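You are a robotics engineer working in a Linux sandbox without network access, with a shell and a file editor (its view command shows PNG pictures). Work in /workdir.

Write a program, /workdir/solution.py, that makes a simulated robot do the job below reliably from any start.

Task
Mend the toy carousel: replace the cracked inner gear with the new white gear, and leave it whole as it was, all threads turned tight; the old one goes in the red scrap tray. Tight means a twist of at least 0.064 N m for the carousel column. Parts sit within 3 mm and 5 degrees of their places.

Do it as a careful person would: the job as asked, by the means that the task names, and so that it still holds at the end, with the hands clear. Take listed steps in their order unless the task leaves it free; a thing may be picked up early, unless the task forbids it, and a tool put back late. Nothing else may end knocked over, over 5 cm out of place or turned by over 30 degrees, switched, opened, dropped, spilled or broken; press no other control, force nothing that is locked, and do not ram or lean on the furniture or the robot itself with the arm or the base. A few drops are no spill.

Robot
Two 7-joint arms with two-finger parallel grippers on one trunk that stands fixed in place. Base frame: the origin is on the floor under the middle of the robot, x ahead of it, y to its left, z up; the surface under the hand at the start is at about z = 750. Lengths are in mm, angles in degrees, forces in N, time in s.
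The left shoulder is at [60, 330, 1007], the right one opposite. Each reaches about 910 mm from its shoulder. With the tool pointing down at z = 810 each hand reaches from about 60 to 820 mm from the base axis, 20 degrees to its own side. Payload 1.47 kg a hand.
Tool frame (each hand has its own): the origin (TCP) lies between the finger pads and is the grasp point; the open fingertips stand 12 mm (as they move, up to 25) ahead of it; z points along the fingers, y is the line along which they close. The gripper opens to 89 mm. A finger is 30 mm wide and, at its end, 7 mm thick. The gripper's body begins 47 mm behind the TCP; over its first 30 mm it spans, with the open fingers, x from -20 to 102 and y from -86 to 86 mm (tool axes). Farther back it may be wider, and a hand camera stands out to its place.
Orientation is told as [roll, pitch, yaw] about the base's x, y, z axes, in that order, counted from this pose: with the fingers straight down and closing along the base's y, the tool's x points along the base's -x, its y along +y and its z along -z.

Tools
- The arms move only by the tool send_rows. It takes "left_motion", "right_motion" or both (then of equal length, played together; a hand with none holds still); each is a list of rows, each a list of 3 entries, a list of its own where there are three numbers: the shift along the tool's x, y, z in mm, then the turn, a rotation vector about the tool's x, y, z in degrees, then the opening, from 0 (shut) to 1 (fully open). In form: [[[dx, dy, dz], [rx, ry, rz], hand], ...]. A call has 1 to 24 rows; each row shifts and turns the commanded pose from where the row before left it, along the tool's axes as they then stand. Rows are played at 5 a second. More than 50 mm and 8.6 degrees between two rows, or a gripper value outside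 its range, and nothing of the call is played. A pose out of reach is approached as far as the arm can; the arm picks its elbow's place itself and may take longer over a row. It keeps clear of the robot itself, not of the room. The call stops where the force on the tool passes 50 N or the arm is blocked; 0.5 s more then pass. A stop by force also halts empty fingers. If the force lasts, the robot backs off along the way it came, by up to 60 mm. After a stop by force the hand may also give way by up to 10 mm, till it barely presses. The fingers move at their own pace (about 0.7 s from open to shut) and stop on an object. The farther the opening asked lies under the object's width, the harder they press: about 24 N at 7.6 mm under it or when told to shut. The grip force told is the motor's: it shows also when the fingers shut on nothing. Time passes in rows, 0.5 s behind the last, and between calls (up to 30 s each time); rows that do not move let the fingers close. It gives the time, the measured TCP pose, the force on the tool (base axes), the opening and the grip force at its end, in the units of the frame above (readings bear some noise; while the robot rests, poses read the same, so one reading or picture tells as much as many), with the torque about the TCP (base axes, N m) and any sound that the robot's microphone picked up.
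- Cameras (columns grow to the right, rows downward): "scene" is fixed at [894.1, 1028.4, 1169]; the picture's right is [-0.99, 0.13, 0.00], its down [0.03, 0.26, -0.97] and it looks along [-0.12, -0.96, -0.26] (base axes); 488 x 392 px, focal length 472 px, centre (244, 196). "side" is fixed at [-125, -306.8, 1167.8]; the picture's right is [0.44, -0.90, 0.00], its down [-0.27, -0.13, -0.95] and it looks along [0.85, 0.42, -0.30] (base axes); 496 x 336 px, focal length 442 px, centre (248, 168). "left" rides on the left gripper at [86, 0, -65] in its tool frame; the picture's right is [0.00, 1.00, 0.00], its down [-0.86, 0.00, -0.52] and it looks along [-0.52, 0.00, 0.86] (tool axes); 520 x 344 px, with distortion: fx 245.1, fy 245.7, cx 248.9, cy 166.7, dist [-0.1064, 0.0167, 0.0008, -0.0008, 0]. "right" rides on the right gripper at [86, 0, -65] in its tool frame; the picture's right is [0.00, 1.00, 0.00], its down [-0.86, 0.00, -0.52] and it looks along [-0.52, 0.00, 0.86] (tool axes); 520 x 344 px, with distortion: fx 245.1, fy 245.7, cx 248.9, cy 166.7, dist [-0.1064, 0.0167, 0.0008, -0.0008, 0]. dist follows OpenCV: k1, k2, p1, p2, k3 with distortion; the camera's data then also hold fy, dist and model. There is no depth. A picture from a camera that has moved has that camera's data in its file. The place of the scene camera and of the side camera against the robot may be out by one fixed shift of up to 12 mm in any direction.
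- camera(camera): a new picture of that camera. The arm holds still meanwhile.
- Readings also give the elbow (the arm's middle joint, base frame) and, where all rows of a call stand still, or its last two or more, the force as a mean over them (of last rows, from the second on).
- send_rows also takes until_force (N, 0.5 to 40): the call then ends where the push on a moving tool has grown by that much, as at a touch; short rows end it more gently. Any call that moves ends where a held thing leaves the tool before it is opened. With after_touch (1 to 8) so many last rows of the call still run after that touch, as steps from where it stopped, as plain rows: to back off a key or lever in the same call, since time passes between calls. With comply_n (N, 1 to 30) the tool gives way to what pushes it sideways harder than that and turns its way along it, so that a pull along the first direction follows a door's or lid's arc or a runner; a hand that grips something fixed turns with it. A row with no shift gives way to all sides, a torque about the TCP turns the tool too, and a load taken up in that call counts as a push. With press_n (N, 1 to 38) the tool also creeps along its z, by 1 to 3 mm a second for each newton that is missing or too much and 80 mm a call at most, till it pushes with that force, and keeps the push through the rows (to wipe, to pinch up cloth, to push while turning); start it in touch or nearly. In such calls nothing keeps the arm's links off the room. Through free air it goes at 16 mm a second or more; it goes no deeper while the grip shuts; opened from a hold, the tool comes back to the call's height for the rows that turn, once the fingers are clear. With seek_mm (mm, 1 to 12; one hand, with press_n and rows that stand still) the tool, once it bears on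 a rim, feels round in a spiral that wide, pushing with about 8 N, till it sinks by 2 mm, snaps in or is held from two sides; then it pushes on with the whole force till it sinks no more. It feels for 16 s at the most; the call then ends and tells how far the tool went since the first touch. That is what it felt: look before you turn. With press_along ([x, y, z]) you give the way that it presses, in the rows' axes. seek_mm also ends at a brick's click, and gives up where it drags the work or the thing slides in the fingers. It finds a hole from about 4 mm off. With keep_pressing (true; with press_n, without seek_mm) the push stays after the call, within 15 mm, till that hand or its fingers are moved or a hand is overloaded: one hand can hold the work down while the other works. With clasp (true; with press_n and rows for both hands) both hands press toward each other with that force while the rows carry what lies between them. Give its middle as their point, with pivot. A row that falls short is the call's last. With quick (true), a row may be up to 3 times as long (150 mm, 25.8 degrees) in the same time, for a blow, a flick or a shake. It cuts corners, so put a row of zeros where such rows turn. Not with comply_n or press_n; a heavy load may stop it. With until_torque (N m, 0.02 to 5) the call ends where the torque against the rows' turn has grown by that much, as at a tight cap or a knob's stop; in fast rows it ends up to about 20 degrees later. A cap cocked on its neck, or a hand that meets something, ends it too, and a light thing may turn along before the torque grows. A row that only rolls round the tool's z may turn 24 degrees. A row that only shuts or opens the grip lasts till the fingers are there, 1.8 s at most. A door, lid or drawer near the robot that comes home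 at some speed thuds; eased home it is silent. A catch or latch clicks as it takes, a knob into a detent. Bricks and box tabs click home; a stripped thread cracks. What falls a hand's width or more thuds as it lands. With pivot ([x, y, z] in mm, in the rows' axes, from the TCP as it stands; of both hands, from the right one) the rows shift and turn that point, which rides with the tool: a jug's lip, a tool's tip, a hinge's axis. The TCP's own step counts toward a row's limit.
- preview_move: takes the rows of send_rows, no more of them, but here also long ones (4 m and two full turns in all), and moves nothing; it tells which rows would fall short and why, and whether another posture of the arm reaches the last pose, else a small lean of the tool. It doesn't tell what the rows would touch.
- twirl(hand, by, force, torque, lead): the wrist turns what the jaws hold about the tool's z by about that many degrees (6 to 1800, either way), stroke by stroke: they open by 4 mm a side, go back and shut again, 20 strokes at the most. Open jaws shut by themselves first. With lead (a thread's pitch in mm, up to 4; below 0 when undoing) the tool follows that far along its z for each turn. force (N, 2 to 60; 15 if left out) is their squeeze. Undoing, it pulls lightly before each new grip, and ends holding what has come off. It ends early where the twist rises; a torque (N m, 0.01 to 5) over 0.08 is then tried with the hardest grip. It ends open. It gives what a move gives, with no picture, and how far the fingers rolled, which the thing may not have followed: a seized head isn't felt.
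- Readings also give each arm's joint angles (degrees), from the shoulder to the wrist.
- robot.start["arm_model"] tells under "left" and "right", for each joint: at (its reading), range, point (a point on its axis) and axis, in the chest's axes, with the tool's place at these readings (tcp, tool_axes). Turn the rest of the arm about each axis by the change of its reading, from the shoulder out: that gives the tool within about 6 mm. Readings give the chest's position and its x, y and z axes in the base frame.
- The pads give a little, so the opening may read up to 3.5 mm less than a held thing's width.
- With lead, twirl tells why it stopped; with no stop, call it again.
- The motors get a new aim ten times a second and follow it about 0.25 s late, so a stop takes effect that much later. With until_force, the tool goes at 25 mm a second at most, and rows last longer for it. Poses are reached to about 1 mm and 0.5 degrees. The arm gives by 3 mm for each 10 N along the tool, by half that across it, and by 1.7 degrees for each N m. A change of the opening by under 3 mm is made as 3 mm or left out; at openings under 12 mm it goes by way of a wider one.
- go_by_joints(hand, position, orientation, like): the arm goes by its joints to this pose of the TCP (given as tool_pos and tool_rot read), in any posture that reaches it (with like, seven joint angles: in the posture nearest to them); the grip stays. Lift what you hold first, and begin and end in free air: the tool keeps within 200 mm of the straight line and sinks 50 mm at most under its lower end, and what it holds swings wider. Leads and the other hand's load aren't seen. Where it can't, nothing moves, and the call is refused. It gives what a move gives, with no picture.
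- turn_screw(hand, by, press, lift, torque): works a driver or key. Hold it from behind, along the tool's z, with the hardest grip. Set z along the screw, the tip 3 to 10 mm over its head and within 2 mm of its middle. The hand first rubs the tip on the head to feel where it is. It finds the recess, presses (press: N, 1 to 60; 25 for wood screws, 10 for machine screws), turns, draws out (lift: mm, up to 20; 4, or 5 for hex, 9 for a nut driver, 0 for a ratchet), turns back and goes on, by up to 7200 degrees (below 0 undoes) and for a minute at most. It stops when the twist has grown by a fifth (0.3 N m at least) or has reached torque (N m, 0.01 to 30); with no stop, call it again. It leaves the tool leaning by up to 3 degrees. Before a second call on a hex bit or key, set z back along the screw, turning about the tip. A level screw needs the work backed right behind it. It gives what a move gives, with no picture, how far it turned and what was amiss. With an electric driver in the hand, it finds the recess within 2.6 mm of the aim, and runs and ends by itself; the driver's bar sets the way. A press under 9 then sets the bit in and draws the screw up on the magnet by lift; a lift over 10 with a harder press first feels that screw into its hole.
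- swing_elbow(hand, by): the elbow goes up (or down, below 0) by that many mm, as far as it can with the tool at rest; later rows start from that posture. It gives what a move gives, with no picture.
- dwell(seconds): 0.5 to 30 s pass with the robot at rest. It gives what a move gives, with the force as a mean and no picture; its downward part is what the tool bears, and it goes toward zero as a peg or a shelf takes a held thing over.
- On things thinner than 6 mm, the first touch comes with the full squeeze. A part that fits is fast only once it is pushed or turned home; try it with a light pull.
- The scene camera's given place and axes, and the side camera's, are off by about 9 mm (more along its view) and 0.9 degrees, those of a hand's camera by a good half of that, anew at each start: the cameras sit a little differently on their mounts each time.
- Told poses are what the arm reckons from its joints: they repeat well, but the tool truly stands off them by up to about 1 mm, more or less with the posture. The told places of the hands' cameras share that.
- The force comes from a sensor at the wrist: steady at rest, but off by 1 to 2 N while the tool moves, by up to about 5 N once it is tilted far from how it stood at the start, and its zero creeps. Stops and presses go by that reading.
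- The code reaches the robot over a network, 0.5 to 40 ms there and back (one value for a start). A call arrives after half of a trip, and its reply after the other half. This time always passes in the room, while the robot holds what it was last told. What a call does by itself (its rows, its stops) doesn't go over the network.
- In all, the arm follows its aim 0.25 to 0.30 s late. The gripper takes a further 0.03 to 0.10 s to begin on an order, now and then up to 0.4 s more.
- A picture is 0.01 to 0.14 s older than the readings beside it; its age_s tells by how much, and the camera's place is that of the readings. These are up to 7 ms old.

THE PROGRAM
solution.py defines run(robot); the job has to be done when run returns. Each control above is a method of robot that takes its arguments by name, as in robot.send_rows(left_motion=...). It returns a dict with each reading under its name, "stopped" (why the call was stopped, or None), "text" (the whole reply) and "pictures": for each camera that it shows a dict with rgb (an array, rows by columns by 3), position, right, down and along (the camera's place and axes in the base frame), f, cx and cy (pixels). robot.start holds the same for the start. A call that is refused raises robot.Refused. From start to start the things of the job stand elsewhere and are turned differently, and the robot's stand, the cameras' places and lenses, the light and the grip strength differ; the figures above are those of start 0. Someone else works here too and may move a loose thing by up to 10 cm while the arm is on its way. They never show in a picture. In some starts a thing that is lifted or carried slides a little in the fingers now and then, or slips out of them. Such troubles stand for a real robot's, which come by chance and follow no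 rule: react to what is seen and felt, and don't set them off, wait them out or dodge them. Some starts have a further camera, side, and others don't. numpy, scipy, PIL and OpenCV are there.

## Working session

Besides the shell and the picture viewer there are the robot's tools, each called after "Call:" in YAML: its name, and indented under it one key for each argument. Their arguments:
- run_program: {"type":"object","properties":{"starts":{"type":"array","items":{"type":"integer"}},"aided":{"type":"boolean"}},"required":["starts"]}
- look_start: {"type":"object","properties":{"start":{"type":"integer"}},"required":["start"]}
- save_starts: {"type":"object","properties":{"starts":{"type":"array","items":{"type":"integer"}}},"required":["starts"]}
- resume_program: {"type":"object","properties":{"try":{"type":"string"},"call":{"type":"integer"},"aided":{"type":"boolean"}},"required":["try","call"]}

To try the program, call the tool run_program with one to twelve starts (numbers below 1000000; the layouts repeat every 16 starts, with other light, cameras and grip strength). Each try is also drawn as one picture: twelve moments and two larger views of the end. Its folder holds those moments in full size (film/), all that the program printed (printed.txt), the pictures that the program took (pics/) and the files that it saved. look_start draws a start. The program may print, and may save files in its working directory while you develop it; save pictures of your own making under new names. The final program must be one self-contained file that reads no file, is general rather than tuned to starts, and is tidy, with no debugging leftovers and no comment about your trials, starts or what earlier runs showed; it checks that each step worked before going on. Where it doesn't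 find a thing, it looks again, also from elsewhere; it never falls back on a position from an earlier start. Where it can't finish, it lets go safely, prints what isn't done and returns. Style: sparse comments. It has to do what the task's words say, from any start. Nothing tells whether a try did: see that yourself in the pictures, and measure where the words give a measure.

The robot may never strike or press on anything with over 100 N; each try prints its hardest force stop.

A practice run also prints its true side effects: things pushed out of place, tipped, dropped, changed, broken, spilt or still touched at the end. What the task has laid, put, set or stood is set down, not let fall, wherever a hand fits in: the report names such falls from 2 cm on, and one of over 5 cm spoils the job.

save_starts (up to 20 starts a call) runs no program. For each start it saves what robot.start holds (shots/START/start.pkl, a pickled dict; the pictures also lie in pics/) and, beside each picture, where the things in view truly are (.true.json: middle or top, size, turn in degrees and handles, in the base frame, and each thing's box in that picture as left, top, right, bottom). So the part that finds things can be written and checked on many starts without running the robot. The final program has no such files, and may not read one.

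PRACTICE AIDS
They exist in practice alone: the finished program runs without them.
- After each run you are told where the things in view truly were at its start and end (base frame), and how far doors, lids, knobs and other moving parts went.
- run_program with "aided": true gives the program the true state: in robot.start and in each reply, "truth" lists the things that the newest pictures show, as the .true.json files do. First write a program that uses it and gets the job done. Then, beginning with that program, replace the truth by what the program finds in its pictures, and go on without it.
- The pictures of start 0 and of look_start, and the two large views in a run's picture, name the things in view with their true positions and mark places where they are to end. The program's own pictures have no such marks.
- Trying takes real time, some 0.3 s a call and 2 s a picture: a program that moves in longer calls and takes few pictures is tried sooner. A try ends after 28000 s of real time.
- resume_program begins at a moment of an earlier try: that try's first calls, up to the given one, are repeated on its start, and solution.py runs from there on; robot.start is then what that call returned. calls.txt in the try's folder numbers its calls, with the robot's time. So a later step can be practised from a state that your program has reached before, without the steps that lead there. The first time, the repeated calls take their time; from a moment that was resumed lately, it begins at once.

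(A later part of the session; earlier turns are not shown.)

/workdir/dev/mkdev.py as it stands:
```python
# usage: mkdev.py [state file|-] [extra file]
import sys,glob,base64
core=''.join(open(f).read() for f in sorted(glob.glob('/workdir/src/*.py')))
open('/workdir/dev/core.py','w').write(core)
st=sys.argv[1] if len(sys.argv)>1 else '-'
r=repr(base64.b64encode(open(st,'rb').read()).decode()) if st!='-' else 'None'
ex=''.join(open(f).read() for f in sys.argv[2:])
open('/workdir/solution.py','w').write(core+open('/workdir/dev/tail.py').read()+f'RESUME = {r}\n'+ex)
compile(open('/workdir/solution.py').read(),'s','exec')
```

```bash
cd /workdir; sed -n 471,920p src/f_job.py
```

```text
        self.load = Load(part, foot, tool_axes(0, tilt, yaw - pose[3]).T, tilt)

    def measure_slide(self, view):
        """Note how far the load has slid down in the fingers."""
        load, pose = self.load, self.load_pose()
        if lean(pose) < 3 and (load.tilt < 12 or load.part is CANOPY):
            pose[2] -= SLIDE
            high, score = height_over(view, load.part.shape, pose, SLIDE + 2)
            if score > 0.5 and abs(SLIDE - high) > 1.5:
                load.foot = load.foot - (SLIDE - high) * self.arm.axes[2]
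                load.drop += SLIDE - high

    def carry(self, foot, yaw):
        self.travel(foot - tool_axes(0, self.load.tilt, yaw) @ self.load.foot, yaw, self.load.tilt)

    def release(self):
        part, pose = self.load.part, self.load_pose()
        self.load = None
        self.pose[part] = upright(pose, pose[2], pose[3])
        self.arm.grip(part.width + 18)

    def withdraw(self, by=50):
        arm = self.arm
        self.go(arm.aim + (0, 0, min(by, 25)))
        self.go(arm.nearest(arm.aim + (0, 0, by - 25), arm.yaw, arm.tilt))

    def free_cells(self, part):
        """Places within reach, their distance from clutter or the edge, from known things, and their cost."""
        cells, room, own = (a[::2, ::2].reshape((-1,) + a.shape[2:])
                            for a in (self.map.cells, self.map.room, self.map.own_top))
        radius = self.main.radius(cells)
        usable = (room > 24) & (radius > 280) & (radius < UPRIGHT_REACH + 70)
        cells, room, own = cells[usable], room[usable], own[usable]
        taken = list(self.blocked)
        for other, pose in self.pose.items():
            if other in (TRAY, DISH):
                taken += [(placed(np.array([ring.x, ring.y, 0]), pose)[:2], ring.outer) for ring in other.shape]
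            elif other is not part and (other is BASE or other not in self.built):
                taken.append((pose[:2], ELBOW_ROOM.get(other, other.radius)))
        gaps = np.min([norm(cells - xy) - size for xy, size in taken], axis=0)
        return cells, room, gaps, 0.03 * norm(cells - self.pose[BASE][:2]) + 12 * ~own

    def choose_spot(self, part):
        """A free place for this part that leaves room for those still to come."""
        waiting = [part] + [p for p in self.built if p in OUTER_PARTS and p is not part and OLD_GEAR in self.built]
        if part is not NEW_GEAR and self.main.radius(self.pose[NEW_GEAR]) > 700:
            waiting.append(NEW_GEAR)
        cells, room, gaps, cost = self.free_cells(part)
        size = {p: ELBOW_ROOM.get(p, p.radius) for p in waiting}
        beyond = np.maximum(self.main.radius(cells) - UPRIGHT_REACH, 0)
        costs = {p: cost + beyond * (0.15 if p is CANOPY else 1000) for p in waiting}
        if COLUMN in costs:  # it may topple and roll, and must stay within reach
            costs[COLUMN] += 0.25 * np.maximum(self.main.radius(cells) - 600, 0) + 0.3 * np.maximum(80 - room, 0)
        if NEW_GEAR in costs:
            costs[NEW_GEAR] += np.maximum(self.fetcher.radius(cells) - 760, 0)
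        if self.load:
            costs[part] += 1000 * np.maximum(beyond - 4 * self.load.tilt * (part is CANOPY), 0)
            costs[part] += 1000 * self.arm.cramped(cells, self.load.tilt)

        def rate(p, spots):
            left = np.min([gaps] + [norm(cells - xy) - size[q] for q, xy in spots.items() if q is not p], axis=0)
            margin = np.minimum(left - size[p], room - max(0.8 * p.radius, 30))
            return np.minimum(margin, 40) + 4 * np.minimum(margin, 14) - costs[p], margin

        random, plans = np.random.default_rng(0), []
        for attempt in range(60):
            spots = {p: xy for p, xy in self.plan.items() if p in waiting and not attempt}
            for p in sorted(waiting, key=lambda p: -p.radius + random.normal(0, 15)):
                pull = cells @ random.normal(0, 0.15, 2) + random.normal(0, 0.15) * norm(cells - self.pose[BASE][:2])
                spots.setdefault(p, cells[(rate(p, spots)[0] + pull).argmax()])
            for p in waiting * 3:
                spots[p] = cells[rate(p, spots)[0].argmax()]
            plans.append((sum(rate(p, spots)[0][norm(cells - spots[p]).argmin()] for p in waiting), spots))
        self.plan = max(plans, key=lambda plan: plan[0])[1]
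        value, margin = rate(part, self.plan)
        if self.load and self.load.tilt and part is not CANOPY:
            for k in np.argsort(-value)[:250]:
                value[k] += 100 - 5 * self.best_yaw(at(cells[k], self.table))[1]
        best = value.argmax()
        if margin[best] < -4:
            raise Stuck(f"there is no room to set the {part.name} down")
        return cells[best]

    def best_yaw(self, foot):
        """The yaw at which the loaded hand has most room at this place, and how far short of ideal it is."""
        options = []
        for turn in TURNS:
            yaw = self.arm.outward(foot) + turn
            tcp = foot - tool_axes(0, self.load.tilt, yaw) @ self.load.foot
            options.append((yaw, abs(turn) / 10 + max(0, 18 - self.clearance(tcp, yaw, self.load.tilt, self.load.part))
                            + 10 * max(0, -self.arm.spare(tcp + (0, 0, 30), yaw, self.load.tilt))))
            if options[-1][1] <= abs(turn) / 10:
                break
        return min(options, key=lambda option: option[1])

    def set_down(self):
        """Stand the load on a free place of the table."""
        part = self.load.part
        for leeway in (8, 8, SLIDE):
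            foot = at(self.choose_spot(part), self.table)
            self.carry(foot + (0, 0, SLIDE + 4), self.best_yaw(foot)[0])
            self.look()
            if self.touch_down(self.table) and abs(self.load_pose()[2] - self.table) < leeway:
                self.release()
                self.pose[part][2] = self.table
                self.withdraw()
                if not self.see(self.look(), part, 24):
                    raise Mishap(f"the {part.name} does not stand where it was set down")
                return
            self.blocked.append((foot[:2], 0.6 * part.radius))
            self.withdraw()
        raise Stuck(f"the {part.name} could not be set down")

    def touch_down(self, level):
        """Lower the load until it rests; tells whether it does."""
        for _ in range(4):
            start = self.arm.tcp[2]
            touched = self.lower(start - (self.load_pose()[2] - level) - 7 - max(self.load.drop, 0))
            if not touched or self.load_pose()[2] < level + 2 or self.arm.tcp[2] > start - 1:
                break
        return touched

    # ------------------------------------------------------------ taking apart

    def lift_off(self, part):
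        self.grasp(part)
        if part in self.built:
            self.old_yaw.setdefault(part, self.pose[part][3])
            if part is COLUMN:
                self.unscrew()
            self.go(self.arm.aim + (0, 0, self.table + part.entry + 12 - self.load_pose()[2]), step=12)
            if self.pull() > 5:
                raise Mishap(f"the carousel comes up with the {part.name}")
            self.built.remove(part)
            if part is OLD_GEAR:
                self.gear_tilt = self.load.tilt
            if part is OLD_GEAR and self.see(self.look(), BASE, 8):
                self.pin = (self.pose[part][:3] - self.pose[BASE][:3]) @ pose_axes(self.pose[BASE])
        else:
            self.pick_up(part)

    def pick_up(self, part):
        """Raise a gripped part off the table, and put it back if the grip has gone slack."""
        arm, pose = self.arm, self.pose[part]
        opening, force = arm.opening, arm.read("finger_force")
        self.go(arm.aim + (0, 0, 25), step=12)
        if arm.opening < opening - 0.9 or arm.read("finger_force") < force / 2:
            self.lower(arm.aim[2] - 28)
            self.release()
            self.pose[part] = pose
            raise Mishap(f"the {part.name} slid in the fingers")

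    def remove(self, part):
        if part not in self.built:
            self.hover(part)
        if part in self.built or tipped(self.pose[part]):
            self.lift_off(part)
            self.set_down()

    def scrap(self, part):
        if part in self.built:
            self.visit(BASE)
        self.lift_off(part)
        arm = self.arm
        self.visit_tray()
        foot = at(self.pose[TRAY], self.table + TRAY_FLOOR)
        yaw = arm.outward(foot)
        tilt = arm.least_tilt(foot + (0, 0, part.grip + 50), yaw)
        self.travel(foot + (0, 0, 30) - tool_axes(0, tilt, yaw) @ self.load.foot, yaw, tilt)
        rim = part.radius * np.sin(np.radians(lean(self.load_pose())))
        if not self.touch_down(foot[2] + rim) or self.load_pose()[2] > foot[2] + rim + 9:
            raise Mishap("the cracked gear could not be set in the tray")
        self.release()
        self.pose[part][2] = foot[2]
        self.withdraw(90)
        view = self.look()
        seen = self.see_tray(view) and self.see(view, part, 24)
        if not seen or norm(self.pose[part][:2] - self.pose[TRAY][:2]) > 45:
            raise Mishap("the cracked gear is not in the tray")

    def visit_tray(self):
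        """Measure the scrap tray from its near side, where the load does not hide it."""
        for _ in range(4):
            known = self.pose[TRAY][:2].copy()
            yaw = self.arm.outward(known)
            self.travel(at(known + 65 * heading(yaw), self.table + 125), yaw, 10)
            if not self.see_tray(self.look()):
                self.find_tray(TRAY, "red", list(self.sweep(known)))
            elif norm(self.pose[TRAY][:2] - known) < 25:
                return
        raise Stuck("the scrap tray was not found")

    def see_tray(self, view):
        found = TableMap([view], self.pose[TRAY][:2], 220).trays("red")
        if found:
            self.pose[TRAY] = upright(found[0][0], self.table, found[0][1])
        return bool(found)

    # ------------------------------------------------------------ the thread

    def regrip(self, turn):
        """Let go of the column, turn the hand to this twist and grip it again; undo any creep of the base."""
        arm = self.arm
        self.release()
        arm.roll(arm.outward(arm.aim) + turn - arm.yaw + 0.01)
        if not self.see(self.look(), COLUMN, 8):
            raise Mishap("the column is no longer between the fingers")
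        self.close_on(COLUMN, arm.yaw, 0)
        creep = norm(self.pose[COLUMN][:2] - self.home)
        if creep > 20:  # not creep: someone has moved the carousel
            self.home = self.pose[COLUMN][:2].copy()
        elif creep > 2.5:
            self.go(at(self.home, arm.aim[2]), step=2)

    def column_holds(self):
        """Whether the column holds back when it is raised a little; if not, it stays raised."""
        arm, height = self.arm, self.arm.tcp[2]
        for _ in range(8):
            arm.send([((0, 0, -1.5), (0, 0, 0))])
            holds = self.pull() > 3.2
            if holds or arm.tcp[2] > height + 3:
                break
        arm.sync()
        if holds:
            self.go(at(arm.aim, height - 1))
        return holds

    def unscrew(self):
        arm = self.arm
        self.home = self.pose[COLUMN][:2].copy()
        for _ in range(16):
            self.regrip(-Arm.TWIST)
            if self.undone > THREAD_TURN + 300 and not self.column_holds():
                return
            arm.roll(2 * Arm.TWIST)
            self.undone += 2 * Arm.TWIST
            self.check_load()
        raise Stuck("the column does not come off its thread")

    def tighten(self):
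        """Screw the column down from the start of its thread, with the hand at its full twist."""
        arm, idle_twists = self.arm, []
        self.undone = THREAD_TURN
        for stroke in range(16):
            if stroke:
                self.regrip(Arm.TWIST)
            idle_twists.append(arm.twist())
            end = arm.outward(arm.aim) - Arm.TWIST
            while arm.yaw > end + 8:
                start = arm.yaw
                stopped = arm.roll(end - start, 22 if self.undone > 250 else 6, until_torque=0.05, press_n=3)
                tight = stopped and self.snug(end - 20, np.clip(np.median(idle_twists), -0.02, 0.04))
                self.undone -= start - arm.yaw
                self.check_load()
                if tight:
                    self.undone = 0.0
                    return
                if not stopped or arm.yaw > start - 1:
                    break
            if not stroke and not self.column_holds():
                self.built.remove(COLUMN)
                raise Mishap("the column has not caught its thread")
        raise Stuck("the column does not come tight")

    def snug(self, end, idle_twist):
        """Turn on by single degrees while the thread resists; tells whether it came tight."""
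        arm, twists = self.arm, []
        while arm.yaw > end:
            arm.roll(-1.0)
            twists.append(arm.twist() - idle_twist)
            if len(twists) > 3 and np.mean(twists[-4:]) > 1.6 * TIGHT or twists[-1] > 2.5 * TIGHT:
                return True
            if len(twists) > 30 and np.median(twists[-12:]) > 1.3 * TIGHT:
                return True
            if len(twists) > 2 and max(twists[-3:]) < 0.7 * TIGHT:
                break
        return False

    # ------------------------------------------------------------ putting together

    def fetch(self, part):
        """Take a loose part with the fingers straight down, first bringing it nearer if need be."""
        for _ in range(3):
            self.use(self.fetcher if part is NEW_GEAR and self.main.radius(self.pose[part]) > 800 else self.main)
            self.lift_off(part)
            fitting_tilt = self.gear_tilt if part is NEW_GEAR else 0
            if self.arm is self.main and (part is CANOPY or self.load.tilt == fitting_tilt):
                return
            if self.main.radius(self.pose[part]) < UPRIGHT_REACH:
                self.blocked.append((self.pose[part][:2], 0))
            self.set_down()
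        raise Mishap(f"the {part.name} could not be brought within reach")

    def seat_of(self, part):
        return placed(self.pin, self.pose[BASE])[:2] if part in GEARS else self.pose[self.guide()][:2]

    def fitting_yaw(self, part):
        """The hand's yaw for building the load in: turned as it was before, or clear of the spindle."""
        outward = self.arm.outward(self.pose[BASE])
        if part in GEARS:
            return outward + wrap(self.pose[BASE][3] - outward, 180)
        if part is COLUMN:
            return outward + Arm.TWIST
        turn = wrap(self.arm.yaw + self.old_yaw[part] - self.load_pose()[3] - outward)
        if self.load.tilt or abs(turn) > Arm.TWIST:
            turn = wrap(turn, {CANOPY: 60, PLATFORM: 90}.get(part, 360))
        return outward + np.clip(turn, -Arm.TWIST, Arm.TWIST)

    def line_up(self, part):
        """Bring the load right over its seat, after a look to see that the carousel has not moved."""
        guide = BASE if part in GEARS else self.guide()
        wide = part.radius > 50
        for aside in (40, 20, 60) if wide else (0,) if part in GEARS else (0, 0, 0):
            known, yaw = self.pose[guide].copy(), self.fitting_yaw(part)
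            self.carry(at(self.seat_of(part) + aside * heading(yaw), self.table + part.entry + SLIDE), yaw)
            view = self.look()
            if (still_there(view, self.shape_of(guide), known) if wide
                    else self.see(view, guide, 24) and norm(self.pose[guide][:2] - known[:2]) < 4):
                break
        else:
            self.set_down()
            self.visit(guide)
            raise Mishap("the carousel was not where it had been")
        foot = at(self.seat_of(part), self.table + part.entry + 8)
        self.go(foot - tool_axes(0, self.load.tilt, yaw) @ self.load.foot)
        self.settle(self.load.foot, foot, self.load.tilt)

    def slide_on(self, part):
        """Lower the load to its seat, feeling for the hole and for the mesh where it catches."""
        arm = self.arm
        level = self.table + (THREAD_START if part is COLUMN else part.seat)
        rolls = [-14, 7] if part in (NEW_GEAR, WHEEL) else []
        self.idle_force = arm.read("force")[2]
        for attempt in range(6):
            if not self.touch_down(level):
                break
            if 2.5 < self.load_pose()[2] - level < 16:
                self.look()
            high = self.load_pose()[2] - level
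            doubt = max(self.load.drop, 0) if part is COLUMN and not attempt else 0
            if high + doubt < 2.5:
                return
            if high < min(16, part.entry - part.seat - 7) and part not in (COLUMN, CANOPY):
                if not rolls:
                    return
                arm.roll(rolls.pop(), 2, press_n=3)
            else:
                threaded_on = part is not COLUMN and high < part.entry - part.seat - 7
                arm.rest(2, press_n=6, seek_mm=2 if threaded_on else 4, press_along=list(map(float, -arm.axes[2])))
            arm.sync()
            self.check_load()
        raise Mishap(f"the {part.name} did not go onto its seat")

    def fit(self, part):
        self.fetch(part)
        self.line_up(part)
        self.slide_on(part)
        self.built.append(part)
        if part is COLUMN:
            self.tighten()
        self.release()
        self.pose[part][2] = self.table + part.seat
        self.withdraw()
        view = self.look()
        high, score = height_over(view, part.shape, self.pose[part], 12)
        if high > MISFIT and score > 0.3 or not self.see(view, part, 8):
            self.recover(part)
            if part not in self.built or tipped(self.pose[part]) or self.pose[part][2] > self.table + part.seat:
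                raise Mishap(f"the {part.name} does not sit in its place")

    # ------------------------------------------------------------ the whole job

    def insist(self, step, part):
        problem = None
        for _ in range(6):
            try:
                if problem:
                    print(f"{problem}; trying again")
                    self.back_off()
                if self.lost:
                    self.recover(self.lost)
                return step(part)
            except Mishap as mishap:
                problem = mishap
        raise Stuck(problem)

    def back_off(self):
        """Get the hand empty and clear."""
        arm = self.arm
        arm.sync()
        if self.load and self.load.part in self.built:
            self.touch_down(self.table + self.load.part.seat)
            self.release()
        if self.load:
            self.withdraw()
            self.set_down()
            return
        arm.rest()
        if arm.opening > arm.asked + 1.5:  # something still hangs in the fingers
            self.lower(self.table + 30)
        arm.grip(max(arm.asked, arm.opening + 18))
        self.withdraw()

    def mend(self):
        self.survey()
        while self.steps:
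            _, step, part = self.steps[0]
            self.insist(step, part)
            self.steps.pop(0)
        self.stow(self.arm)

    def give_up(self, failures):
        with suppress(*failures):
            self.back_off()
        with suppress(*failures):
            if self.load:
                self.lower(self.table)
                self.release()
                self.withdraw()
            self.stow(self.arm)


def grip_point(part, pose, yaw, tilt):
    """The TCP that has the pads on the part's axis, their lowest corner as low as with no tilt."""
    pads = placed(np.array([0, 0, part.grip - 12]), pose) + (0, 0, heading(abs(tilt)) @ (12, 15) - 12)
    return pads - 12 * tool_axes(0, tilt, yaw)[:, 2]


def righted(pose, yaw, tilt):
    """The tilt at which a part that is gripped like this stands upright."""
    return round(tilt + lean(pose) * np.sign(pose[4:] @ heading(yaw - 90)))


def run(robot):
    job, failures = Job(robot), (Stuck, Mishap, robot.Refused)
    try:
        job.mend()
    except failures as problem:
        job.give_up(failures)
        print(f"Stopped: {problem}.")
        print("Not done:", "; ".join(f"{verb} the {part.name}" for verb, _, part in job.steps) or "draw the hand back")
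```

```bash
cd /workdir; python dev/mkdev.py - dev/x_drop2.py; cp -r src dev/src_049
```

```text
(no output)
```

Call:
run_program:
  starts: [141,142,143,144,145,146]
  aided: true

```text
start 141: the program ran to its end; ended at 687 s after 563 calls; force stops 0; side effects: none; picture: runs/049_start141/film.png
truly, at the start (base frame, mm): carousel base middle [417.0, 387.0, 804.0], turned -143.0 degrees; white gear middle [477.0, 621.0, 766.0], turned -115.0 degrees; carousel cover middle [417.0, 387.0, 799.0], turned -143.0 degrees; horse platform middle [417.0, 387.0, 855.0], turned -143.0 degrees; striped canopy middle [417.0, 387.0, 941.0], turned -143.0 degrees; carousel column middle [417.0, 387.0, 888.0], turned -143.0 degrees; scrap tray top [534.0, 119.0, 754.0], turned -92.0 degrees; red scrap tray middle [534.0, 119.0, 759.0], turned -92.0 degrees; blue spares dish middle [477.0, 621.0, 759.0], turned -115.0 degrees
truly, at the end (base frame, mm): carousel base middle [419.0, 386.0, 804.0], turned -154.0 degrees; white gear middle [386.0, 370.0, 782.0], turned -141.0 degrees; carousel cover middle [419.0, 386.0, 799.0], turned -153.0 degrees; horse platform middle [419.0, 386.0, 855.0], turned -153.0 degrees; striped canopy middle [418.0, 386.0, 941.0], turned -142.0 degrees; carousel column middle [419.0, 386.0, 889.0], turned 36.0 degrees; cracked inner gear middle [533.0, 120.0, 766.0], turned 154.0 degrees; scrap tray top [534.0, 119.0, 754.0], turned -92.0 degrees; blue spares dish middle [477.0, 621.0, 759.0], turned -115.0 degrees
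truly, parts that move: rear wheels turns from 0 (shut) to 360 (open) degrees: 0 at the start, 0 to 0 on the way, 0 at the end; front wheels turns from 0 (shut) to 360 (open) degrees: 0 at the start, 0 to 0 on the way, 0 at the end; drive stick turns from 0 (shut) to 25 (open) degrees: -0 at the start, -0 to -0 on the way, -0 at the end
the cover slipped out of the fingers; trying again
the cracked gear slipped out of the fingers; trying again
the white gear slipped out of the fingers; trying again
the column slipped out of the fingers; trying again

start 142: the program ran to its end; ended at 669 s after 542 calls; force stops 0; side effects: none; picture: runs/049_start142/film.png
truly, at the start (base frame, mm): carousel base middle [628.0, 159.0, 804.0], turned -170.0 degrees; white gear middle [863.0, 266.0, 766.0], turned -157.0 degrees; carousel cover middle [628.0, 159.0, 799.0], turned -170.0 degrees; horse platform middle [628.0, 159.0, 855.0], turned -170.0 degrees; striped canopy middle [628.0, 159.0, 941.0], turned -170.0 degrees; carousel column middle [628.0, 159.0, 888.0], turned -170.0 degrees; scrap tray top [559.0, -46.0, 754.0], turned -107.0 degrees; red scrap tray middle [559.0, -46.0, 759.0], turned -107.0 degrees; plush flower middle [808.0, -99.0, 768.0]
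truly, at the end (base frame, mm): carousel base middle [629.0, 161.0, 804.0], turned -172.0 degrees; white gear middle [593.0, 156.0, 782.0], turned -124.0 degrees; carousel cover middle [629.0, 160.0, 799.0], turned -173.0 degrees; horse platform middle [629.0, 160.0, 855.0], turned -172.0 degrees; striped canopy middle [629.0, 161.0, 941.0], turned -171.0 degrees; carousel column middle [629.0, 161.0, 889.0], turned 15.0 degrees; cracked inner gear middle [558.0, -45.0, 766.0], turned 143.0 degrees; scrap tray top [559.0, -46.0, 754.0], turned -107.0 degrees
truly, parts that move: drive stick turns from 0 (shut) to 25 (open) degrees: -0 at the start, -0 to -0 on the way, -0 at the end; front wheels turns from 0 (shut) to 360 (open) degrees: 0 at the start, 0 to 0 on the way, 0 at the end; rear wheels turns from 0 (shut) to 360 (open) degrees: 0 at the start, 0 to 0 on the way, 0 at the end
the drive wheel slipped out of the fingers; trying again

start 143: the program ran to its end; ended at 829 s after 558 calls; force stops 0; side effects: none; picture: runs/049_start143/film.png
truly, at the start (base frame, mm): carousel base middle [468.0, 378.0, 804.0], turned -113.0 degrees; white gear middle [463.0, 651.0, 766.0], turned -92.0 degrees; carousel cover middle [468.0, 378.0, 799.0], turned -113.0 degrees; horse platform middle [468.0, 378.0, 855.0], turned -113.0 degrees; striped canopy middle [468.0, 378.0, 941.0], turned -113.0 degrees; carousel column middle [468.0, 378.0, 888.0], turned -113.0 degrees; scrap tray top [478.0, 125.0, 754.0], turned -87.0 degrees; red scrap tray middle [478.0, 125.0, 759.0], turned -87.0 degrees; blue spares dish middle [463.0, 651.0, 759.0], turned -92.0 degrees
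truly, at the end (base frame, mm): carousel base middle [468.0, 378.0, 804.0], turned -113.0 degrees; white gear middle [454.0, 345.0, 782.0], turned -58.0 degrees; blue drive wheel middle [429.0, 40.0, 771.0], turned -62.0 degrees; carousel cover middle [365.0, 522.0, 771.0], turned -67.0 degrees; horse platform middle [709.0, 50.0, 781.0], turned -158.0 degrees; striped canopy middle [613.0, 234.0, 782.0], turned -129.0 degrees; carousel column middle [523.0, 523.0, 792.0], turned -4.0 degrees; cracked inner gear middle [475.0, 124.0, 766.0], turned 155.0 degrees; scrap tray top [478.0, 125.0, 754.0], turned -87.0 degrees; blue spares dish middle [463.0, 651.0, 759.0], turned -92.0 degrees
truly, parts that move: drive stick turns from 0 (shut) to 25 (open) degrees: -0 at the start, -0 to -0 on the way, -0 at the end; front wheels turns from 0 (shut) to 360 (open) degrees: 0 at the start, 0 to 0 on the way, 0 at the end; rear wheels turns from 0 (shut) to 360 (open) degrees: 0 at the start, 0 to 0 on the way, 0 at the end; pink box lid turns from 0 (shut) to 115 (open) degrees: -0 at the start, -0 to -0 on the way, -0 at the end
the white gear slipped out of the fingers; trying again
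the drive wheel slipped out of the fingers; trying again
the drive wheel could not be approached; trying again
the drive wheel could not be approached; trying again
the drive wheel could not be approached; trying again
the drive wheel is no longer between the fingers; trying again
Stopped: the drive wheel could not be approached.
Not done: fit the drive wheel; fit the cover; fit the platform; fit the column; fit the canopy

start 144: the program ran to its end; ended at 702 s after 575 calls; force stops 0; side effects: none; picture: runs/049_start144/film.png
truly, at the start (base frame, mm): carousel base middle [592.0, 6.0, 804.0], turned -122.0 degrees; white gear middle [806.0, 197.0, 766.0], turned -134.0 degrees; carousel cover middle [592.0, 6.0, 799.0], turned -122.0 degrees; horse platform middle [592.0, 6.0, 855.0], turned -122.0 degrees; striped canopy middle [592.0, 6.0, 941.0], turned -122.0 degrees; carousel column middle [592.0, 6.0, 888.0], turned -122.0 degrees; scrap tray top [498.0, -185.0, 754.0], turned -160.0 degrees; red scrap tray middle [498.0, -185.0, 759.0], turned -160.0 degrees
truly, at the end (base frame, mm): carousel base middle [591.0, 4.0, 804.0], turned -124.0 degrees; white gear middle [571.0, -26.0, 782.0], turned 121.0 degrees; carousel cover middle [591.0, 4.0, 799.0], turned -129.0 degrees; horse platform middle [591.0, 4.0, 855.0], turned -129.0 degrees; striped canopy middle [591.0, 4.0, 941.0], turned -125.0 degrees; carousel column middle [591.0, 4.0, 889.0], turned 70.0 degrees; cracked inner gear middle [499.0, -186.0, 766.0], turned -58.0 degrees; scrap tray top [498.0, -185.0, 754.0], turned -160.0 degrees
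truly, parts that move: drive stick turns from 0 (shut) to 25 (open) degrees: -0 at the start, -0 to -0 on the way, -0 at the end; front wheels turns from 0 (shut) to 360 (open) degrees: 0 at the start, 0 to 0 on the way, 0 at the end; rear wheels turns from 0 (shut) to 360 (open) degrees: 0 at the start, 0 to 0 on the way, 0 at the end
the cracked gear slipped out of the fingers; trying again
the column slipped out of the fingers; trying again
the canopy slipped out of the fingers; trying again

start 145: the program ran to its end; ended at 528 s after 417 calls; force stops 0; side effects: none; picture: runs/049_start145/film.png
truly, at the start (base frame, mm): carousel base middle [479.0, 370.0, 804.0], turned -72.0 degrees; white gear middle [476.0, 582.0, 766.0], turned -85.0 degrees; carousel cover middle [479.0, 370.0, 799.0], turned -72.0 degrees; horse platform middle [479.0, 370.0, 855.0], turned -72.0 degrees; striped canopy middle [479.0, 370.0, 941.0], turned -72.0 degrees; carousel column middle [479.0, 370.0, 888.0], turned -72.0 degrees; scrap tray top [532.0, 147.0, 754.0], turned -79.0 degrees; red scrap tray middle [532.0, 147.0, 759.0], turned -79.0 degrees; blue spares dish middle [476.0, 582.0, 759.0], turned -85.0 degrees
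truly, at the end (base frame, mm): carousel base middle [477.0, 372.0, 804.0], turned -69.0 degrees; white gear middle [489.0, 338.0, 782.0], turned -139.0 degrees; carousel cover middle [477.0, 373.0, 799.0], turned -70.0 degrees; horse platform middle [476.0, 373.0, 855.0], turned -70.0 degrees; striped canopy middle [702.0, 194.0, 782.0], turned -90.0 degrees; carousel column middle [585.0, 716.0, 765.0], turned 89.0 degrees; cracked inner gear middle [533.0, 146.0, 766.0], turned -21.0 degrees; scrap tray top [532.0, 147.0, 754.0], turned -79.0 degrees; blue spares dish middle [476.0, 582.0, 759.0], turned -85.0 degrees
truly, parts that move: drive stick turns from 0 (shut) to 25 (open) degrees: -0 at the start, -0 to -0 on the way, -0 at the end; rear wheels turns from 0 (shut) to 360 (open) degrees: 0 at the start, 0 to 0 on the way, 0 at the end; front wheels turns from 0 (shut) to 360 (open) degrees: 0 at the start, 0 to 0 on the way, 0 at the end
the column slipped out of the fingers; trying again
Stopped: the column is out of reach.
Not done: fit the column; fit the canopy

start 146: the program ran to its end; ended at 645 s after 497 calls; force stops 0; side effects: none; picture: runs/049_start146/film.png
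truly, at the start (base frame, mm): carousel base middle [656.0, 107.0, 804.0], turned -131.0 degrees; white gear middle [874.0, 251.0, 766.0], turned -107.0 degrees; carousel cover middle [656.0, 107.0, 799.0], turned -131.0 degrees; horse platform middle [656.0, 107.0, 855.0], turned -131.0 degrees; striped canopy middle [656.0, 107.0, 941.0], turned -131.0 degrees; carousel column middle [656.0, 107.0, 888.0], turned -131.0 degrees; scrap tray top [608.0, -82.0, 754.0], turned -143.0 degrees; red scrap tray middle [608.0, -82.0, 759.0], turned -143.0 degrees
truly, at the end (base frame, mm): carousel base middle [660.0, 110.0, 804.0], turned -136.0 degrees; white gear middle [634.0, 85.0, 782.0], turned -64.0 degrees; carousel cover middle [661.0, 111.0, 799.0], turned -134.0 degrees; horse platform middle [660.0, 110.0, 855.0], turned -152.0 degrees; striped canopy middle [823.0, 402.0, 782.0], turned -105.0 degrees; carousel column middle [551.0, 45.0, 765.0], turned -105.0 degrees; cracked inner gear middle [607.0, -82.0, 766.0], turned 136.0 degrees; scrap tray top [608.0, -82.0, 754.0], turned -143.0 degrees
truly, parts that move: drive stick turns from 0 (shut) to 25 (open) degrees: -0 at the start, -0 to -0 on the way, -0 at the end; front wheels turns from 0 (shut) to 360 (open) degrees: 0 at the start, 0 to 0 on the way, 0 at the end; rear wheels turns from 0 (shut) to 360 (open) degrees: 0 at the start, 0 to 0 on the way, 0 at the end
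the column slipped out of the fingers; trying again
the hand did not get where it was sent (out of reach); trying again
the hand did not get where it was sent (out of reach); trying again
the hand did not get where it was sent (out of reach); trying again
the hand did not get where it was sent (out of reach); trying again
Stopped: the fingers met something on their way to the column.
Not done: fit the column; fit the canopy
```

```bash
cd /workdir; grep -n "DROP" runs/049_start143/log.txt; awk '/DROP fit drive wheel/{f=1} f' runs/049_start143/log.txt | grep -v "^#.*pic" | cut -c1-170 | head -70
```

```text
401:DROP fit white gear after 28
489:DROP fit drive wheel after 48
DROP fit drive wheel after 48
#307 t376 l2  p[357.0 48.4 903.4] r[-0.4 0.3 136.5] F[0.1 0.2 0.1] T[-0.030 0.010 0.000] w28.8 f0.0  
PRINT the drive wheel slipped out of the fingers; trying again
> back_off
#308 t376 l1  p[357.0 48.3 903.4] r[-0.4 0.3 136.5] F[-0.1 -0.2 -0.1] T[0.040 -0.010 0.000] w9.7 f0.1  
#309 t378 l1  p[357.0 48.3 903.4] r[-0.4 0.3 136.5] F[0.0 0.0 0.1] T[0.000 -0.010 0.000] w27.7 f0.1  
#310 t378 l1  p[357.5 48.6 928.3] r[0.1 0.4 136.4] F[0.1 0.3 0.1] T[-0.040 0.020 0.000] w27.7 f0.1  
#311 t379 l1  p[357.6 48.7 953.1] r[0.2 0.4 136.5] F[-0.1 -0.2 0.4] T[0.040 -0.030 0.000] w27.7 f0.1  
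> recover drive wheel
> search drive wheel
> inspect drive wheel
#312 t380 l2  p[356.8 48.8 880.2] r[0.3 -0.3 136.6] F[0.2 0.3 0.1] T[-0.050 0.020 0.000] w88.9 f0.0  
#313 t381 l1  p[356.9 48.8 880.3] r[0.2 -0.3 136.6] F[0.0 0.0 0.4] T[0.000 -0.010 0.000] w88.9 f0.0  
     spot blue r24 [357.6 46.2 749.9 -52.9 0.0 0.0] score 0.00 0.1s
     spot blue r24 [344.1 49.2 753.9 0.0 -1.1 30.0] score 0.00 0.1s
     spot blue r24 [344.0 49.1 754.0 0.0 -1.1 30.0] score 0.00 0.1s
     spot blue r24 [344.4 46.6 753.9 0.0 -10.1 28.2] score 0.00 0.1s
     spot blue r24 [349.0 39.5 754.0 0.0 -23.4 18.8] score 0.00 0.1s
     spot blue r24 [348.7 39.3 754.1 0.0 -22.1 20.3] score 0.00 0.1s
     spot blue r24 [353.2 37.9 754.0 0.0 -26.0 15.0] score 0.00 0.1s
     spot blue r24 [353.7 39.2 754.0 0.0 -26.7 13.7] score 0.00 0.1s
     spot blue r24 [359.0 37.0 754.0 0.0 -29.7 -4.3] score 0.00 0.1s
     spot blue r24 [359.0 37.5 753.9 0.0 -29.3 -6.3] score 0.00 0.1s
     spot blue r24 [361.0 38.7 754.0 0.0 -26.9 -13.3] score 0.00 0.1s
     spot blue r24 [359.3 38.1 754.1 0.0 -28.5 -9.3] score 0.00 0.1s
     spot blue r24 [361.4 38.9 754.2 0.0 -26.4 -14.3] score 0.00 0.1s
     spot blue r24 [367.5 40.1 754.0 0.0 -16.2 -25.3] score 0.00 0.1s
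     spot blue r24 [367.4 44.4 754.0 0.0 -11.5 -27.7] score 0.00 0.1s
     spot blue r24 [368.1 43.8 754.0 0.0 -11.7 -27.6] score 0.00 0.1s
     spot blue r24 [369.3 50.2 753.9 0.0 1.3 -30.0] score 0.00 0.1s
     spot blue r24 [348.2 42.0 753.9 0.0 -0.7 -30.0] score 0.00 0.1s
     spot blue r24 [370.0 51.5 753.9 0.0 4.3 -29.7] score 0.00 0.2s
     spot blue r24 [366.7 56.5 754.0 0.0 16.1 -25.3] score 0.00 0.1s
     spot blue r24 [366.0 55.6 754.0 0.0 21.3 -21.1] score 0.00 0.1s
     spot blue r24 [359.7 62.9 754.0 0.0 28.6 -8.9] score 0.00 0.1s
     spot blue r24 [359.7 62.2 754.0 0.0 28.7 -8.9] score 0.00 0.1s
     spot blue r24 [357.0 64.8 754.0 0.0 29.9 -2.1] score 0.00 0.1s
     spot blue r24 [355.2 64.0 754.0 0.0 29.8 3.4] score 0.00 0.1s
     spot blue r24 [353.5 64.1 754.0 0.0 28.1 10.4] score 0.00 0.1s
     spot blue r24 [351.4 63.2 754.0 0.0 27.0 13.0] score 0.00 0.1s
     spot blue r24 [349.2 57.5 754.0 0.0 19.8 22.5] score 0.00 0.1s
     spot blue r24 [348.9 54.6 754.0 0.0 17.2 24.6] score 0.00 0.1s
     spot blue r24 [345.0 51.4 754.0 0.0 9.6 28.4] score 0.00 0.1s
     spot blue r24 [343.8 50.3 753.9 0.0 4.8 29.6] score 0.00 0.1s
     spot blue r24 [346.7 40.7 754.1 0.0 -2.4 -29.9] score 0.00 0.1s
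   see drive wheel False [348.2 42.0 753.9 0.0] moved 0.0 ERR [-80.8 2.0] true [429.0, 40.0, 771.0] yaw -62.0 tilt 117
> inspect drive wheel
#315 t385 l6  p[357.7 48.7 880.1] r[-0.1 -0.2 176.9] F[0.4 0.4 0.4] T[-0.060 0.050 -0.010] w88.9 f0.1  
#316 t386 l1  p[357.5 48.4 880.3] r[-0.1 -0.2 176.8] F[0.0 0.5 0.4] T[-0.060 0.010 0.000] w88.9 f0.1  
     spot blue r24 [380.1 57.9 749.8 0.0 0.0 0.0] score 0.02 0.1s
     spot blue r24 [345.0 42.6 754.0 0.0 -7.2 29.1] score 0.00 0.1s
     spot blue r24 [345.2 42.2 754.0 0.0 -8.3 28.8] score 0.00 0.1s
     spot blue r24 [345.8 41.0 754.0 0.0 -14.3 26.4] score 0.00 0.1s
     spot blue r24 [347.8 40.0 754.0 0.0 -19.1 23.1] score 0.00 0.1s
     spot blue r24 [347.9 38.5 753.9 0.0 -22.9 19.3] score 0.00 0.1s
     spot blue r24 [371.5 40.3 753.9 0.0 -23.6 18.5] score 0.02 0.1s
     spot blue r24 [374.7 37.0 754.0 0.0 -28.3 10.0] score 0.01 0.1s
     spot blue r24 [378.6 48.4 754.0 0.0 -29.5 5.3] score 0.03 0.1s
     spot blue r24 [382.0 46.0 753.9 0.0 -29.2 -6.8] score 0.02 0.1s
     spot blue r24 [387.6 48.1 754.0 0.0 -24.3 -17.6] score 0.02 0.1s
     spot blue r24 [387.5 49.3 753.9 0.0 -24.8 -16.9] score 0.01 0.1s
     spot blue r24 [387.6 49.0 754.0 0.0 -23.8 -18.2] score 0.02 0.1s
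     spot blue r24 [392.3 53.9 754.0 0.0 -11.7 -27.6] score 0.02 0.1s
     spot blue r24 [391.0 51.6 754.0 0.0 -12.5 -27.3] score 0.02 0.1s
     spot blue r24 [392.9 57.4 754.0 0.0 -5.1 -29.6] score 0.03 0.1s
     spot blue r24 [392.7 58.1 754.0 0.0 -1.5 -30.0] score 0.03 0.1s
     spot blue r24 [392.9 64.0 753.9 0.0 7.1 -29.2] score 0.02 0.1s
     spot blue r24 [389.7 64.7 753.9 0.0 16.3 -25.2] score 0.03 0.1s
     spot blue r24 [389.3 65.4 753.8 0.0 17.7 -24.2] score 0.03 0.1s
     spot blue r24 [386.5 64.7 754.0 0.0 23.1 -19.1] score 0.03 0.1s
```

```bash
cd /workdir; grep -n "DROP" runs/049_start146/log.txt; awk '/DROP fit column/{f=1} f' runs/049_start146/log.txt | grep -v "^#.*pic" | cut -c1-190 | head -70
```

```text
799:DROP fit column after 46
DROP fit column after 46
#443 t568 l2  p[495.4 59.0 911.1] r[0.0 0.0 148.0] F[-0.3 0.4 -0.4] T[-0.060 -0.050 0.000] w36.8 f0.1  
PRINT the column slipped out of the fingers; trying again
> back_off
#444 t569 l1  p[495.4 59.0 911.1] r[0.0 0.0 148.0] F[-0.4 0.4 -0.3] T[-0.060 -0.070 0.000] w17.6 f0.0  
#445 t570 l1  p[495.4 59.0 911.1] r[0.0 0.0 148.0] F[-0.4 0.2 -0.3] T[-0.040 -0.070 0.000] w35.5 f0.1  
#446 t570 l1  p[494.9 59.9 935.5] r[0.0 0.0 148.0] F[-0.2 0.1 -0.2] T[-0.010 -0.020 0.010] w35.5 f0.0  
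#447 t571 l1  p[494.7 60.1 961.3] r[0.0 0.1 148.0] F[-0.4 0.1 -0.5] T[-0.020 -0.060 0.000] w35.5 f0.2  
> recover column
> search column
> inspect column
#448 t572 l2  p[495.6 59.3 880.4] r[0.0 -0.2 148.0] F[-0.2 0.4 -0.4] T[-0.060 -0.040 0.010] w88.3 f0.1  
#449 t573 l1  p[495.6 59.2 880.8] r[0.0 -0.1 148.0] F[-0.5 0.1 -0.3] T[-0.020 -0.080 0.000] w88.3 f0.0  
     spot gold r24 [504.6 77.9 750.3 78.2 0.0 0.0] score 0.07 0.1s
     spot gold r24 [430.1 69.3 765.3 0.0 3.7 89.9] score 0.13 0.2s
     spot gold r24 [446.1 54.1 765.3 0.0 -19.7 87.8] score 0.09 0.2s
     spot gold r24 [454.1 35.7 765.3 0.0 -41.3 80.0] score 0.11 0.2s
     spot gold r24 [461.2 38.4 765.2 0.0 -52.1 73.4] score 0.00 0.2s
     spot gold r24 [470.2 10.7 765.3 0.0 -68.9 58.0] score 0.13 0.1s
     spot gold r24 [474.9 3.4 765.5 0.0 -75.1 49.6] score 0.05 0.2s
     spot gold r24 [484.6 -4.6 765.2 0.0 -86.4 25.1] score 0.02 0.2s
     spot gold r24 [505.3 5.6 765.3 0.0 -89.0 13.5] score 0.06 0.2s
     spot gold r24 [528.1 2.4 765.3 0.0 -88.3 -17.4] score 0.12 0.1s
     spot gold r24 [490.2 38.8 765.3 0.0 -85.1 -29.3] score 0.07 0.2s
     spot gold r24 [509.1 3.7 765.3 0.0 -78.3 -44.4] score 0.05 0.2s
     spot gold r24 [515.8 10.3 765.4 0.0 -64.2 -63.1] score 0.11 0.1s
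     spot gold r24 [508.2 34.3 765.4 0.0 -52.7 -72.9] score 0.08 0.2s
     spot gold r24 [519.1 65.2 765.2 0.0 -38.4 -81.4] score 0.13 0.1s
     spot gold r24 [515.4 54.4 765.3 0.0 -20.6 -87.6] score 0.09 0.2s
     spot gold r24 [526.1 74.0 765.3 0.0 -0.2 -90.0] score 0.08 0.2s
     spot gold r24 [525.7 75.9 765.3 0.0 13.6 -89.0] score 0.06 0.2s
     spot gold r24 [531.6 61.6 765.1 0.0 35.9 -82.5] score 0.05 0.2s
     spot gold r24 [516.3 58.5 765.4 0.0 52.9 -72.8] score 0.08 0.1s
     spot gold r24 [512.8 103.6 765.3 0.0 67.3 -59.8] score 0.03 0.2s
     spot gold r24 [540.6 118.5 765.4 0.0 75.5 -48.9] score 0.06 0.2s
     spot gold r24 [483.1 77.9 765.3 0.0 86.6 -24.5] score 0.05 0.2s
     spot gold r24 [525.6 112.4 765.5 0.0 87.5 -21.0] score 0.03 0.2s
     spot gold r24 [510.4 96.4 765.3 0.0 89.2 11.9] score 0.02 0.2s
     spot gold r24 [490.6 87.9 765.3 0.0 82.4 36.2] score 0.03 0.2s
     spot gold r24 [471.3 95.4 765.3 0.0 75.0 49.7] score 0.02 0.2s
     spot gold r24 [468.8 107.9 765.5 0.0 59.5 67.5] score 0.17 0.2s
     spot gold r24 [468.7 106.6 765.5 0.0 58.7 68.2] score 0.10 0.2s
     spot gold r24 [456.4 95.0 765.3 0.0 38.7 81.3] score 0.13 0.2s
     spot gold r24 [454.4 92.2 765.3 0.0 25.8 86.2] score 0.14 0.1s
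     spot gold r24 [469.1 108.4 765.6 0.0 59.9 67.2] score 0.18 0.2s
   see column False [468.8 107.9 765.5 0.0] moved 0.0 ERR [-82.2 62.9] true [551.0, 45.0, 765.0] yaw -105.0 tilt 90
> inspect column
#451 t580 l6  p[495.5 58.7 879.9] r[0.0 0.1 -171.5] F[-0.6 0.5 0.1] T[-0.070 -0.100 0.000] w88.3 f0.1  
#452 t581 l1  p[495.8 59.0 879.8] r[0.0 0.1 -171.7] F[-0.4 0.5 0.1] T[-0.070 -0.060 0.010] w88.3 f0.1  
     spot gold r24 [487.1 63.0 750.3 0.0 0.0 0.0] score 0.12 0.1s
     spot gold r24 [432.3 47.0 765.3 0.0 1.6 90.0] score 0.14 0.1s
     spot gold r24 [443.9 37.1 765.3 0.0 -22.8 87.1] score 0.08 0.1s
     spot gold r24 [445.9 32.7 765.3 0.0 -33.2 83.7] score 0.05 0.1s
     spot gold r24 [449.0 22.5 765.3 0.0 -45.8 77.5] score 0.08 0.2s
     spot gold r24 [448.7 36.1 765.3 0.0 -63.0 64.3] score 0.07 0.2s
     spot gold r24 [471.4 25.7 765.3 0.0 -74.7 50.3] score 0.01 0.2s
     spot gold r24 [477.6 23.6 765.3 0.0 -85.4 28.4] score 0.02 0.1s
     spot gold r24 [472.5 21.1 765.3 0.0 -89.5 9.2] score 0.11 0.2s
     spot gold r24 [492.1 23.6 765.2 0.0 -88.4 -16.9] score 0.11 0.2s
     spot gold r24 [486.8 8.0 765.3 0.0 -87.2 -22.2] score 0.01 0.1s
     spot gold r24 [492.3 42.2 765.2 0.0 -76.5 -47.4] score 0.13 0.1s
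     spot gold r24 [505.5 19.0 765.3 0.0 -67.3 -59.7] score 0.08 0.1s
     spot gold r24 [515.1 38.1 765.3 0.0 -54.9 -71.3] score 0.13 0.2s
     spot gold r24 [520.5 63.5 765.2 0.0 -33.0 -83.7] score 0.12 0.2s
     spot gold r24 [523.9 51.6 765.3 0.0 -22.4 -87.2] score 0.12 0.1s
     spot gold r24 [535.5 56.2 765.2 0.0 -2.0 -90.0] score 0.04 0.2s
     spot gold r24 [514.7 66.2 765.3 0.0 13.8 -88.9] score 0.10 0.2s
     spot gold r24 [519.0 77.5 765.2 0.0 31.9 -84.2] score 0.10 0.2s
     spot gold r24 [521.3 88.8 765.3 0.0 50.3 -74.6] score 0.06 0.2s
     spot gold r24 [544.1 81.1 765.2 0.0 66.5 -60.6] score 0.08 0.2s
```

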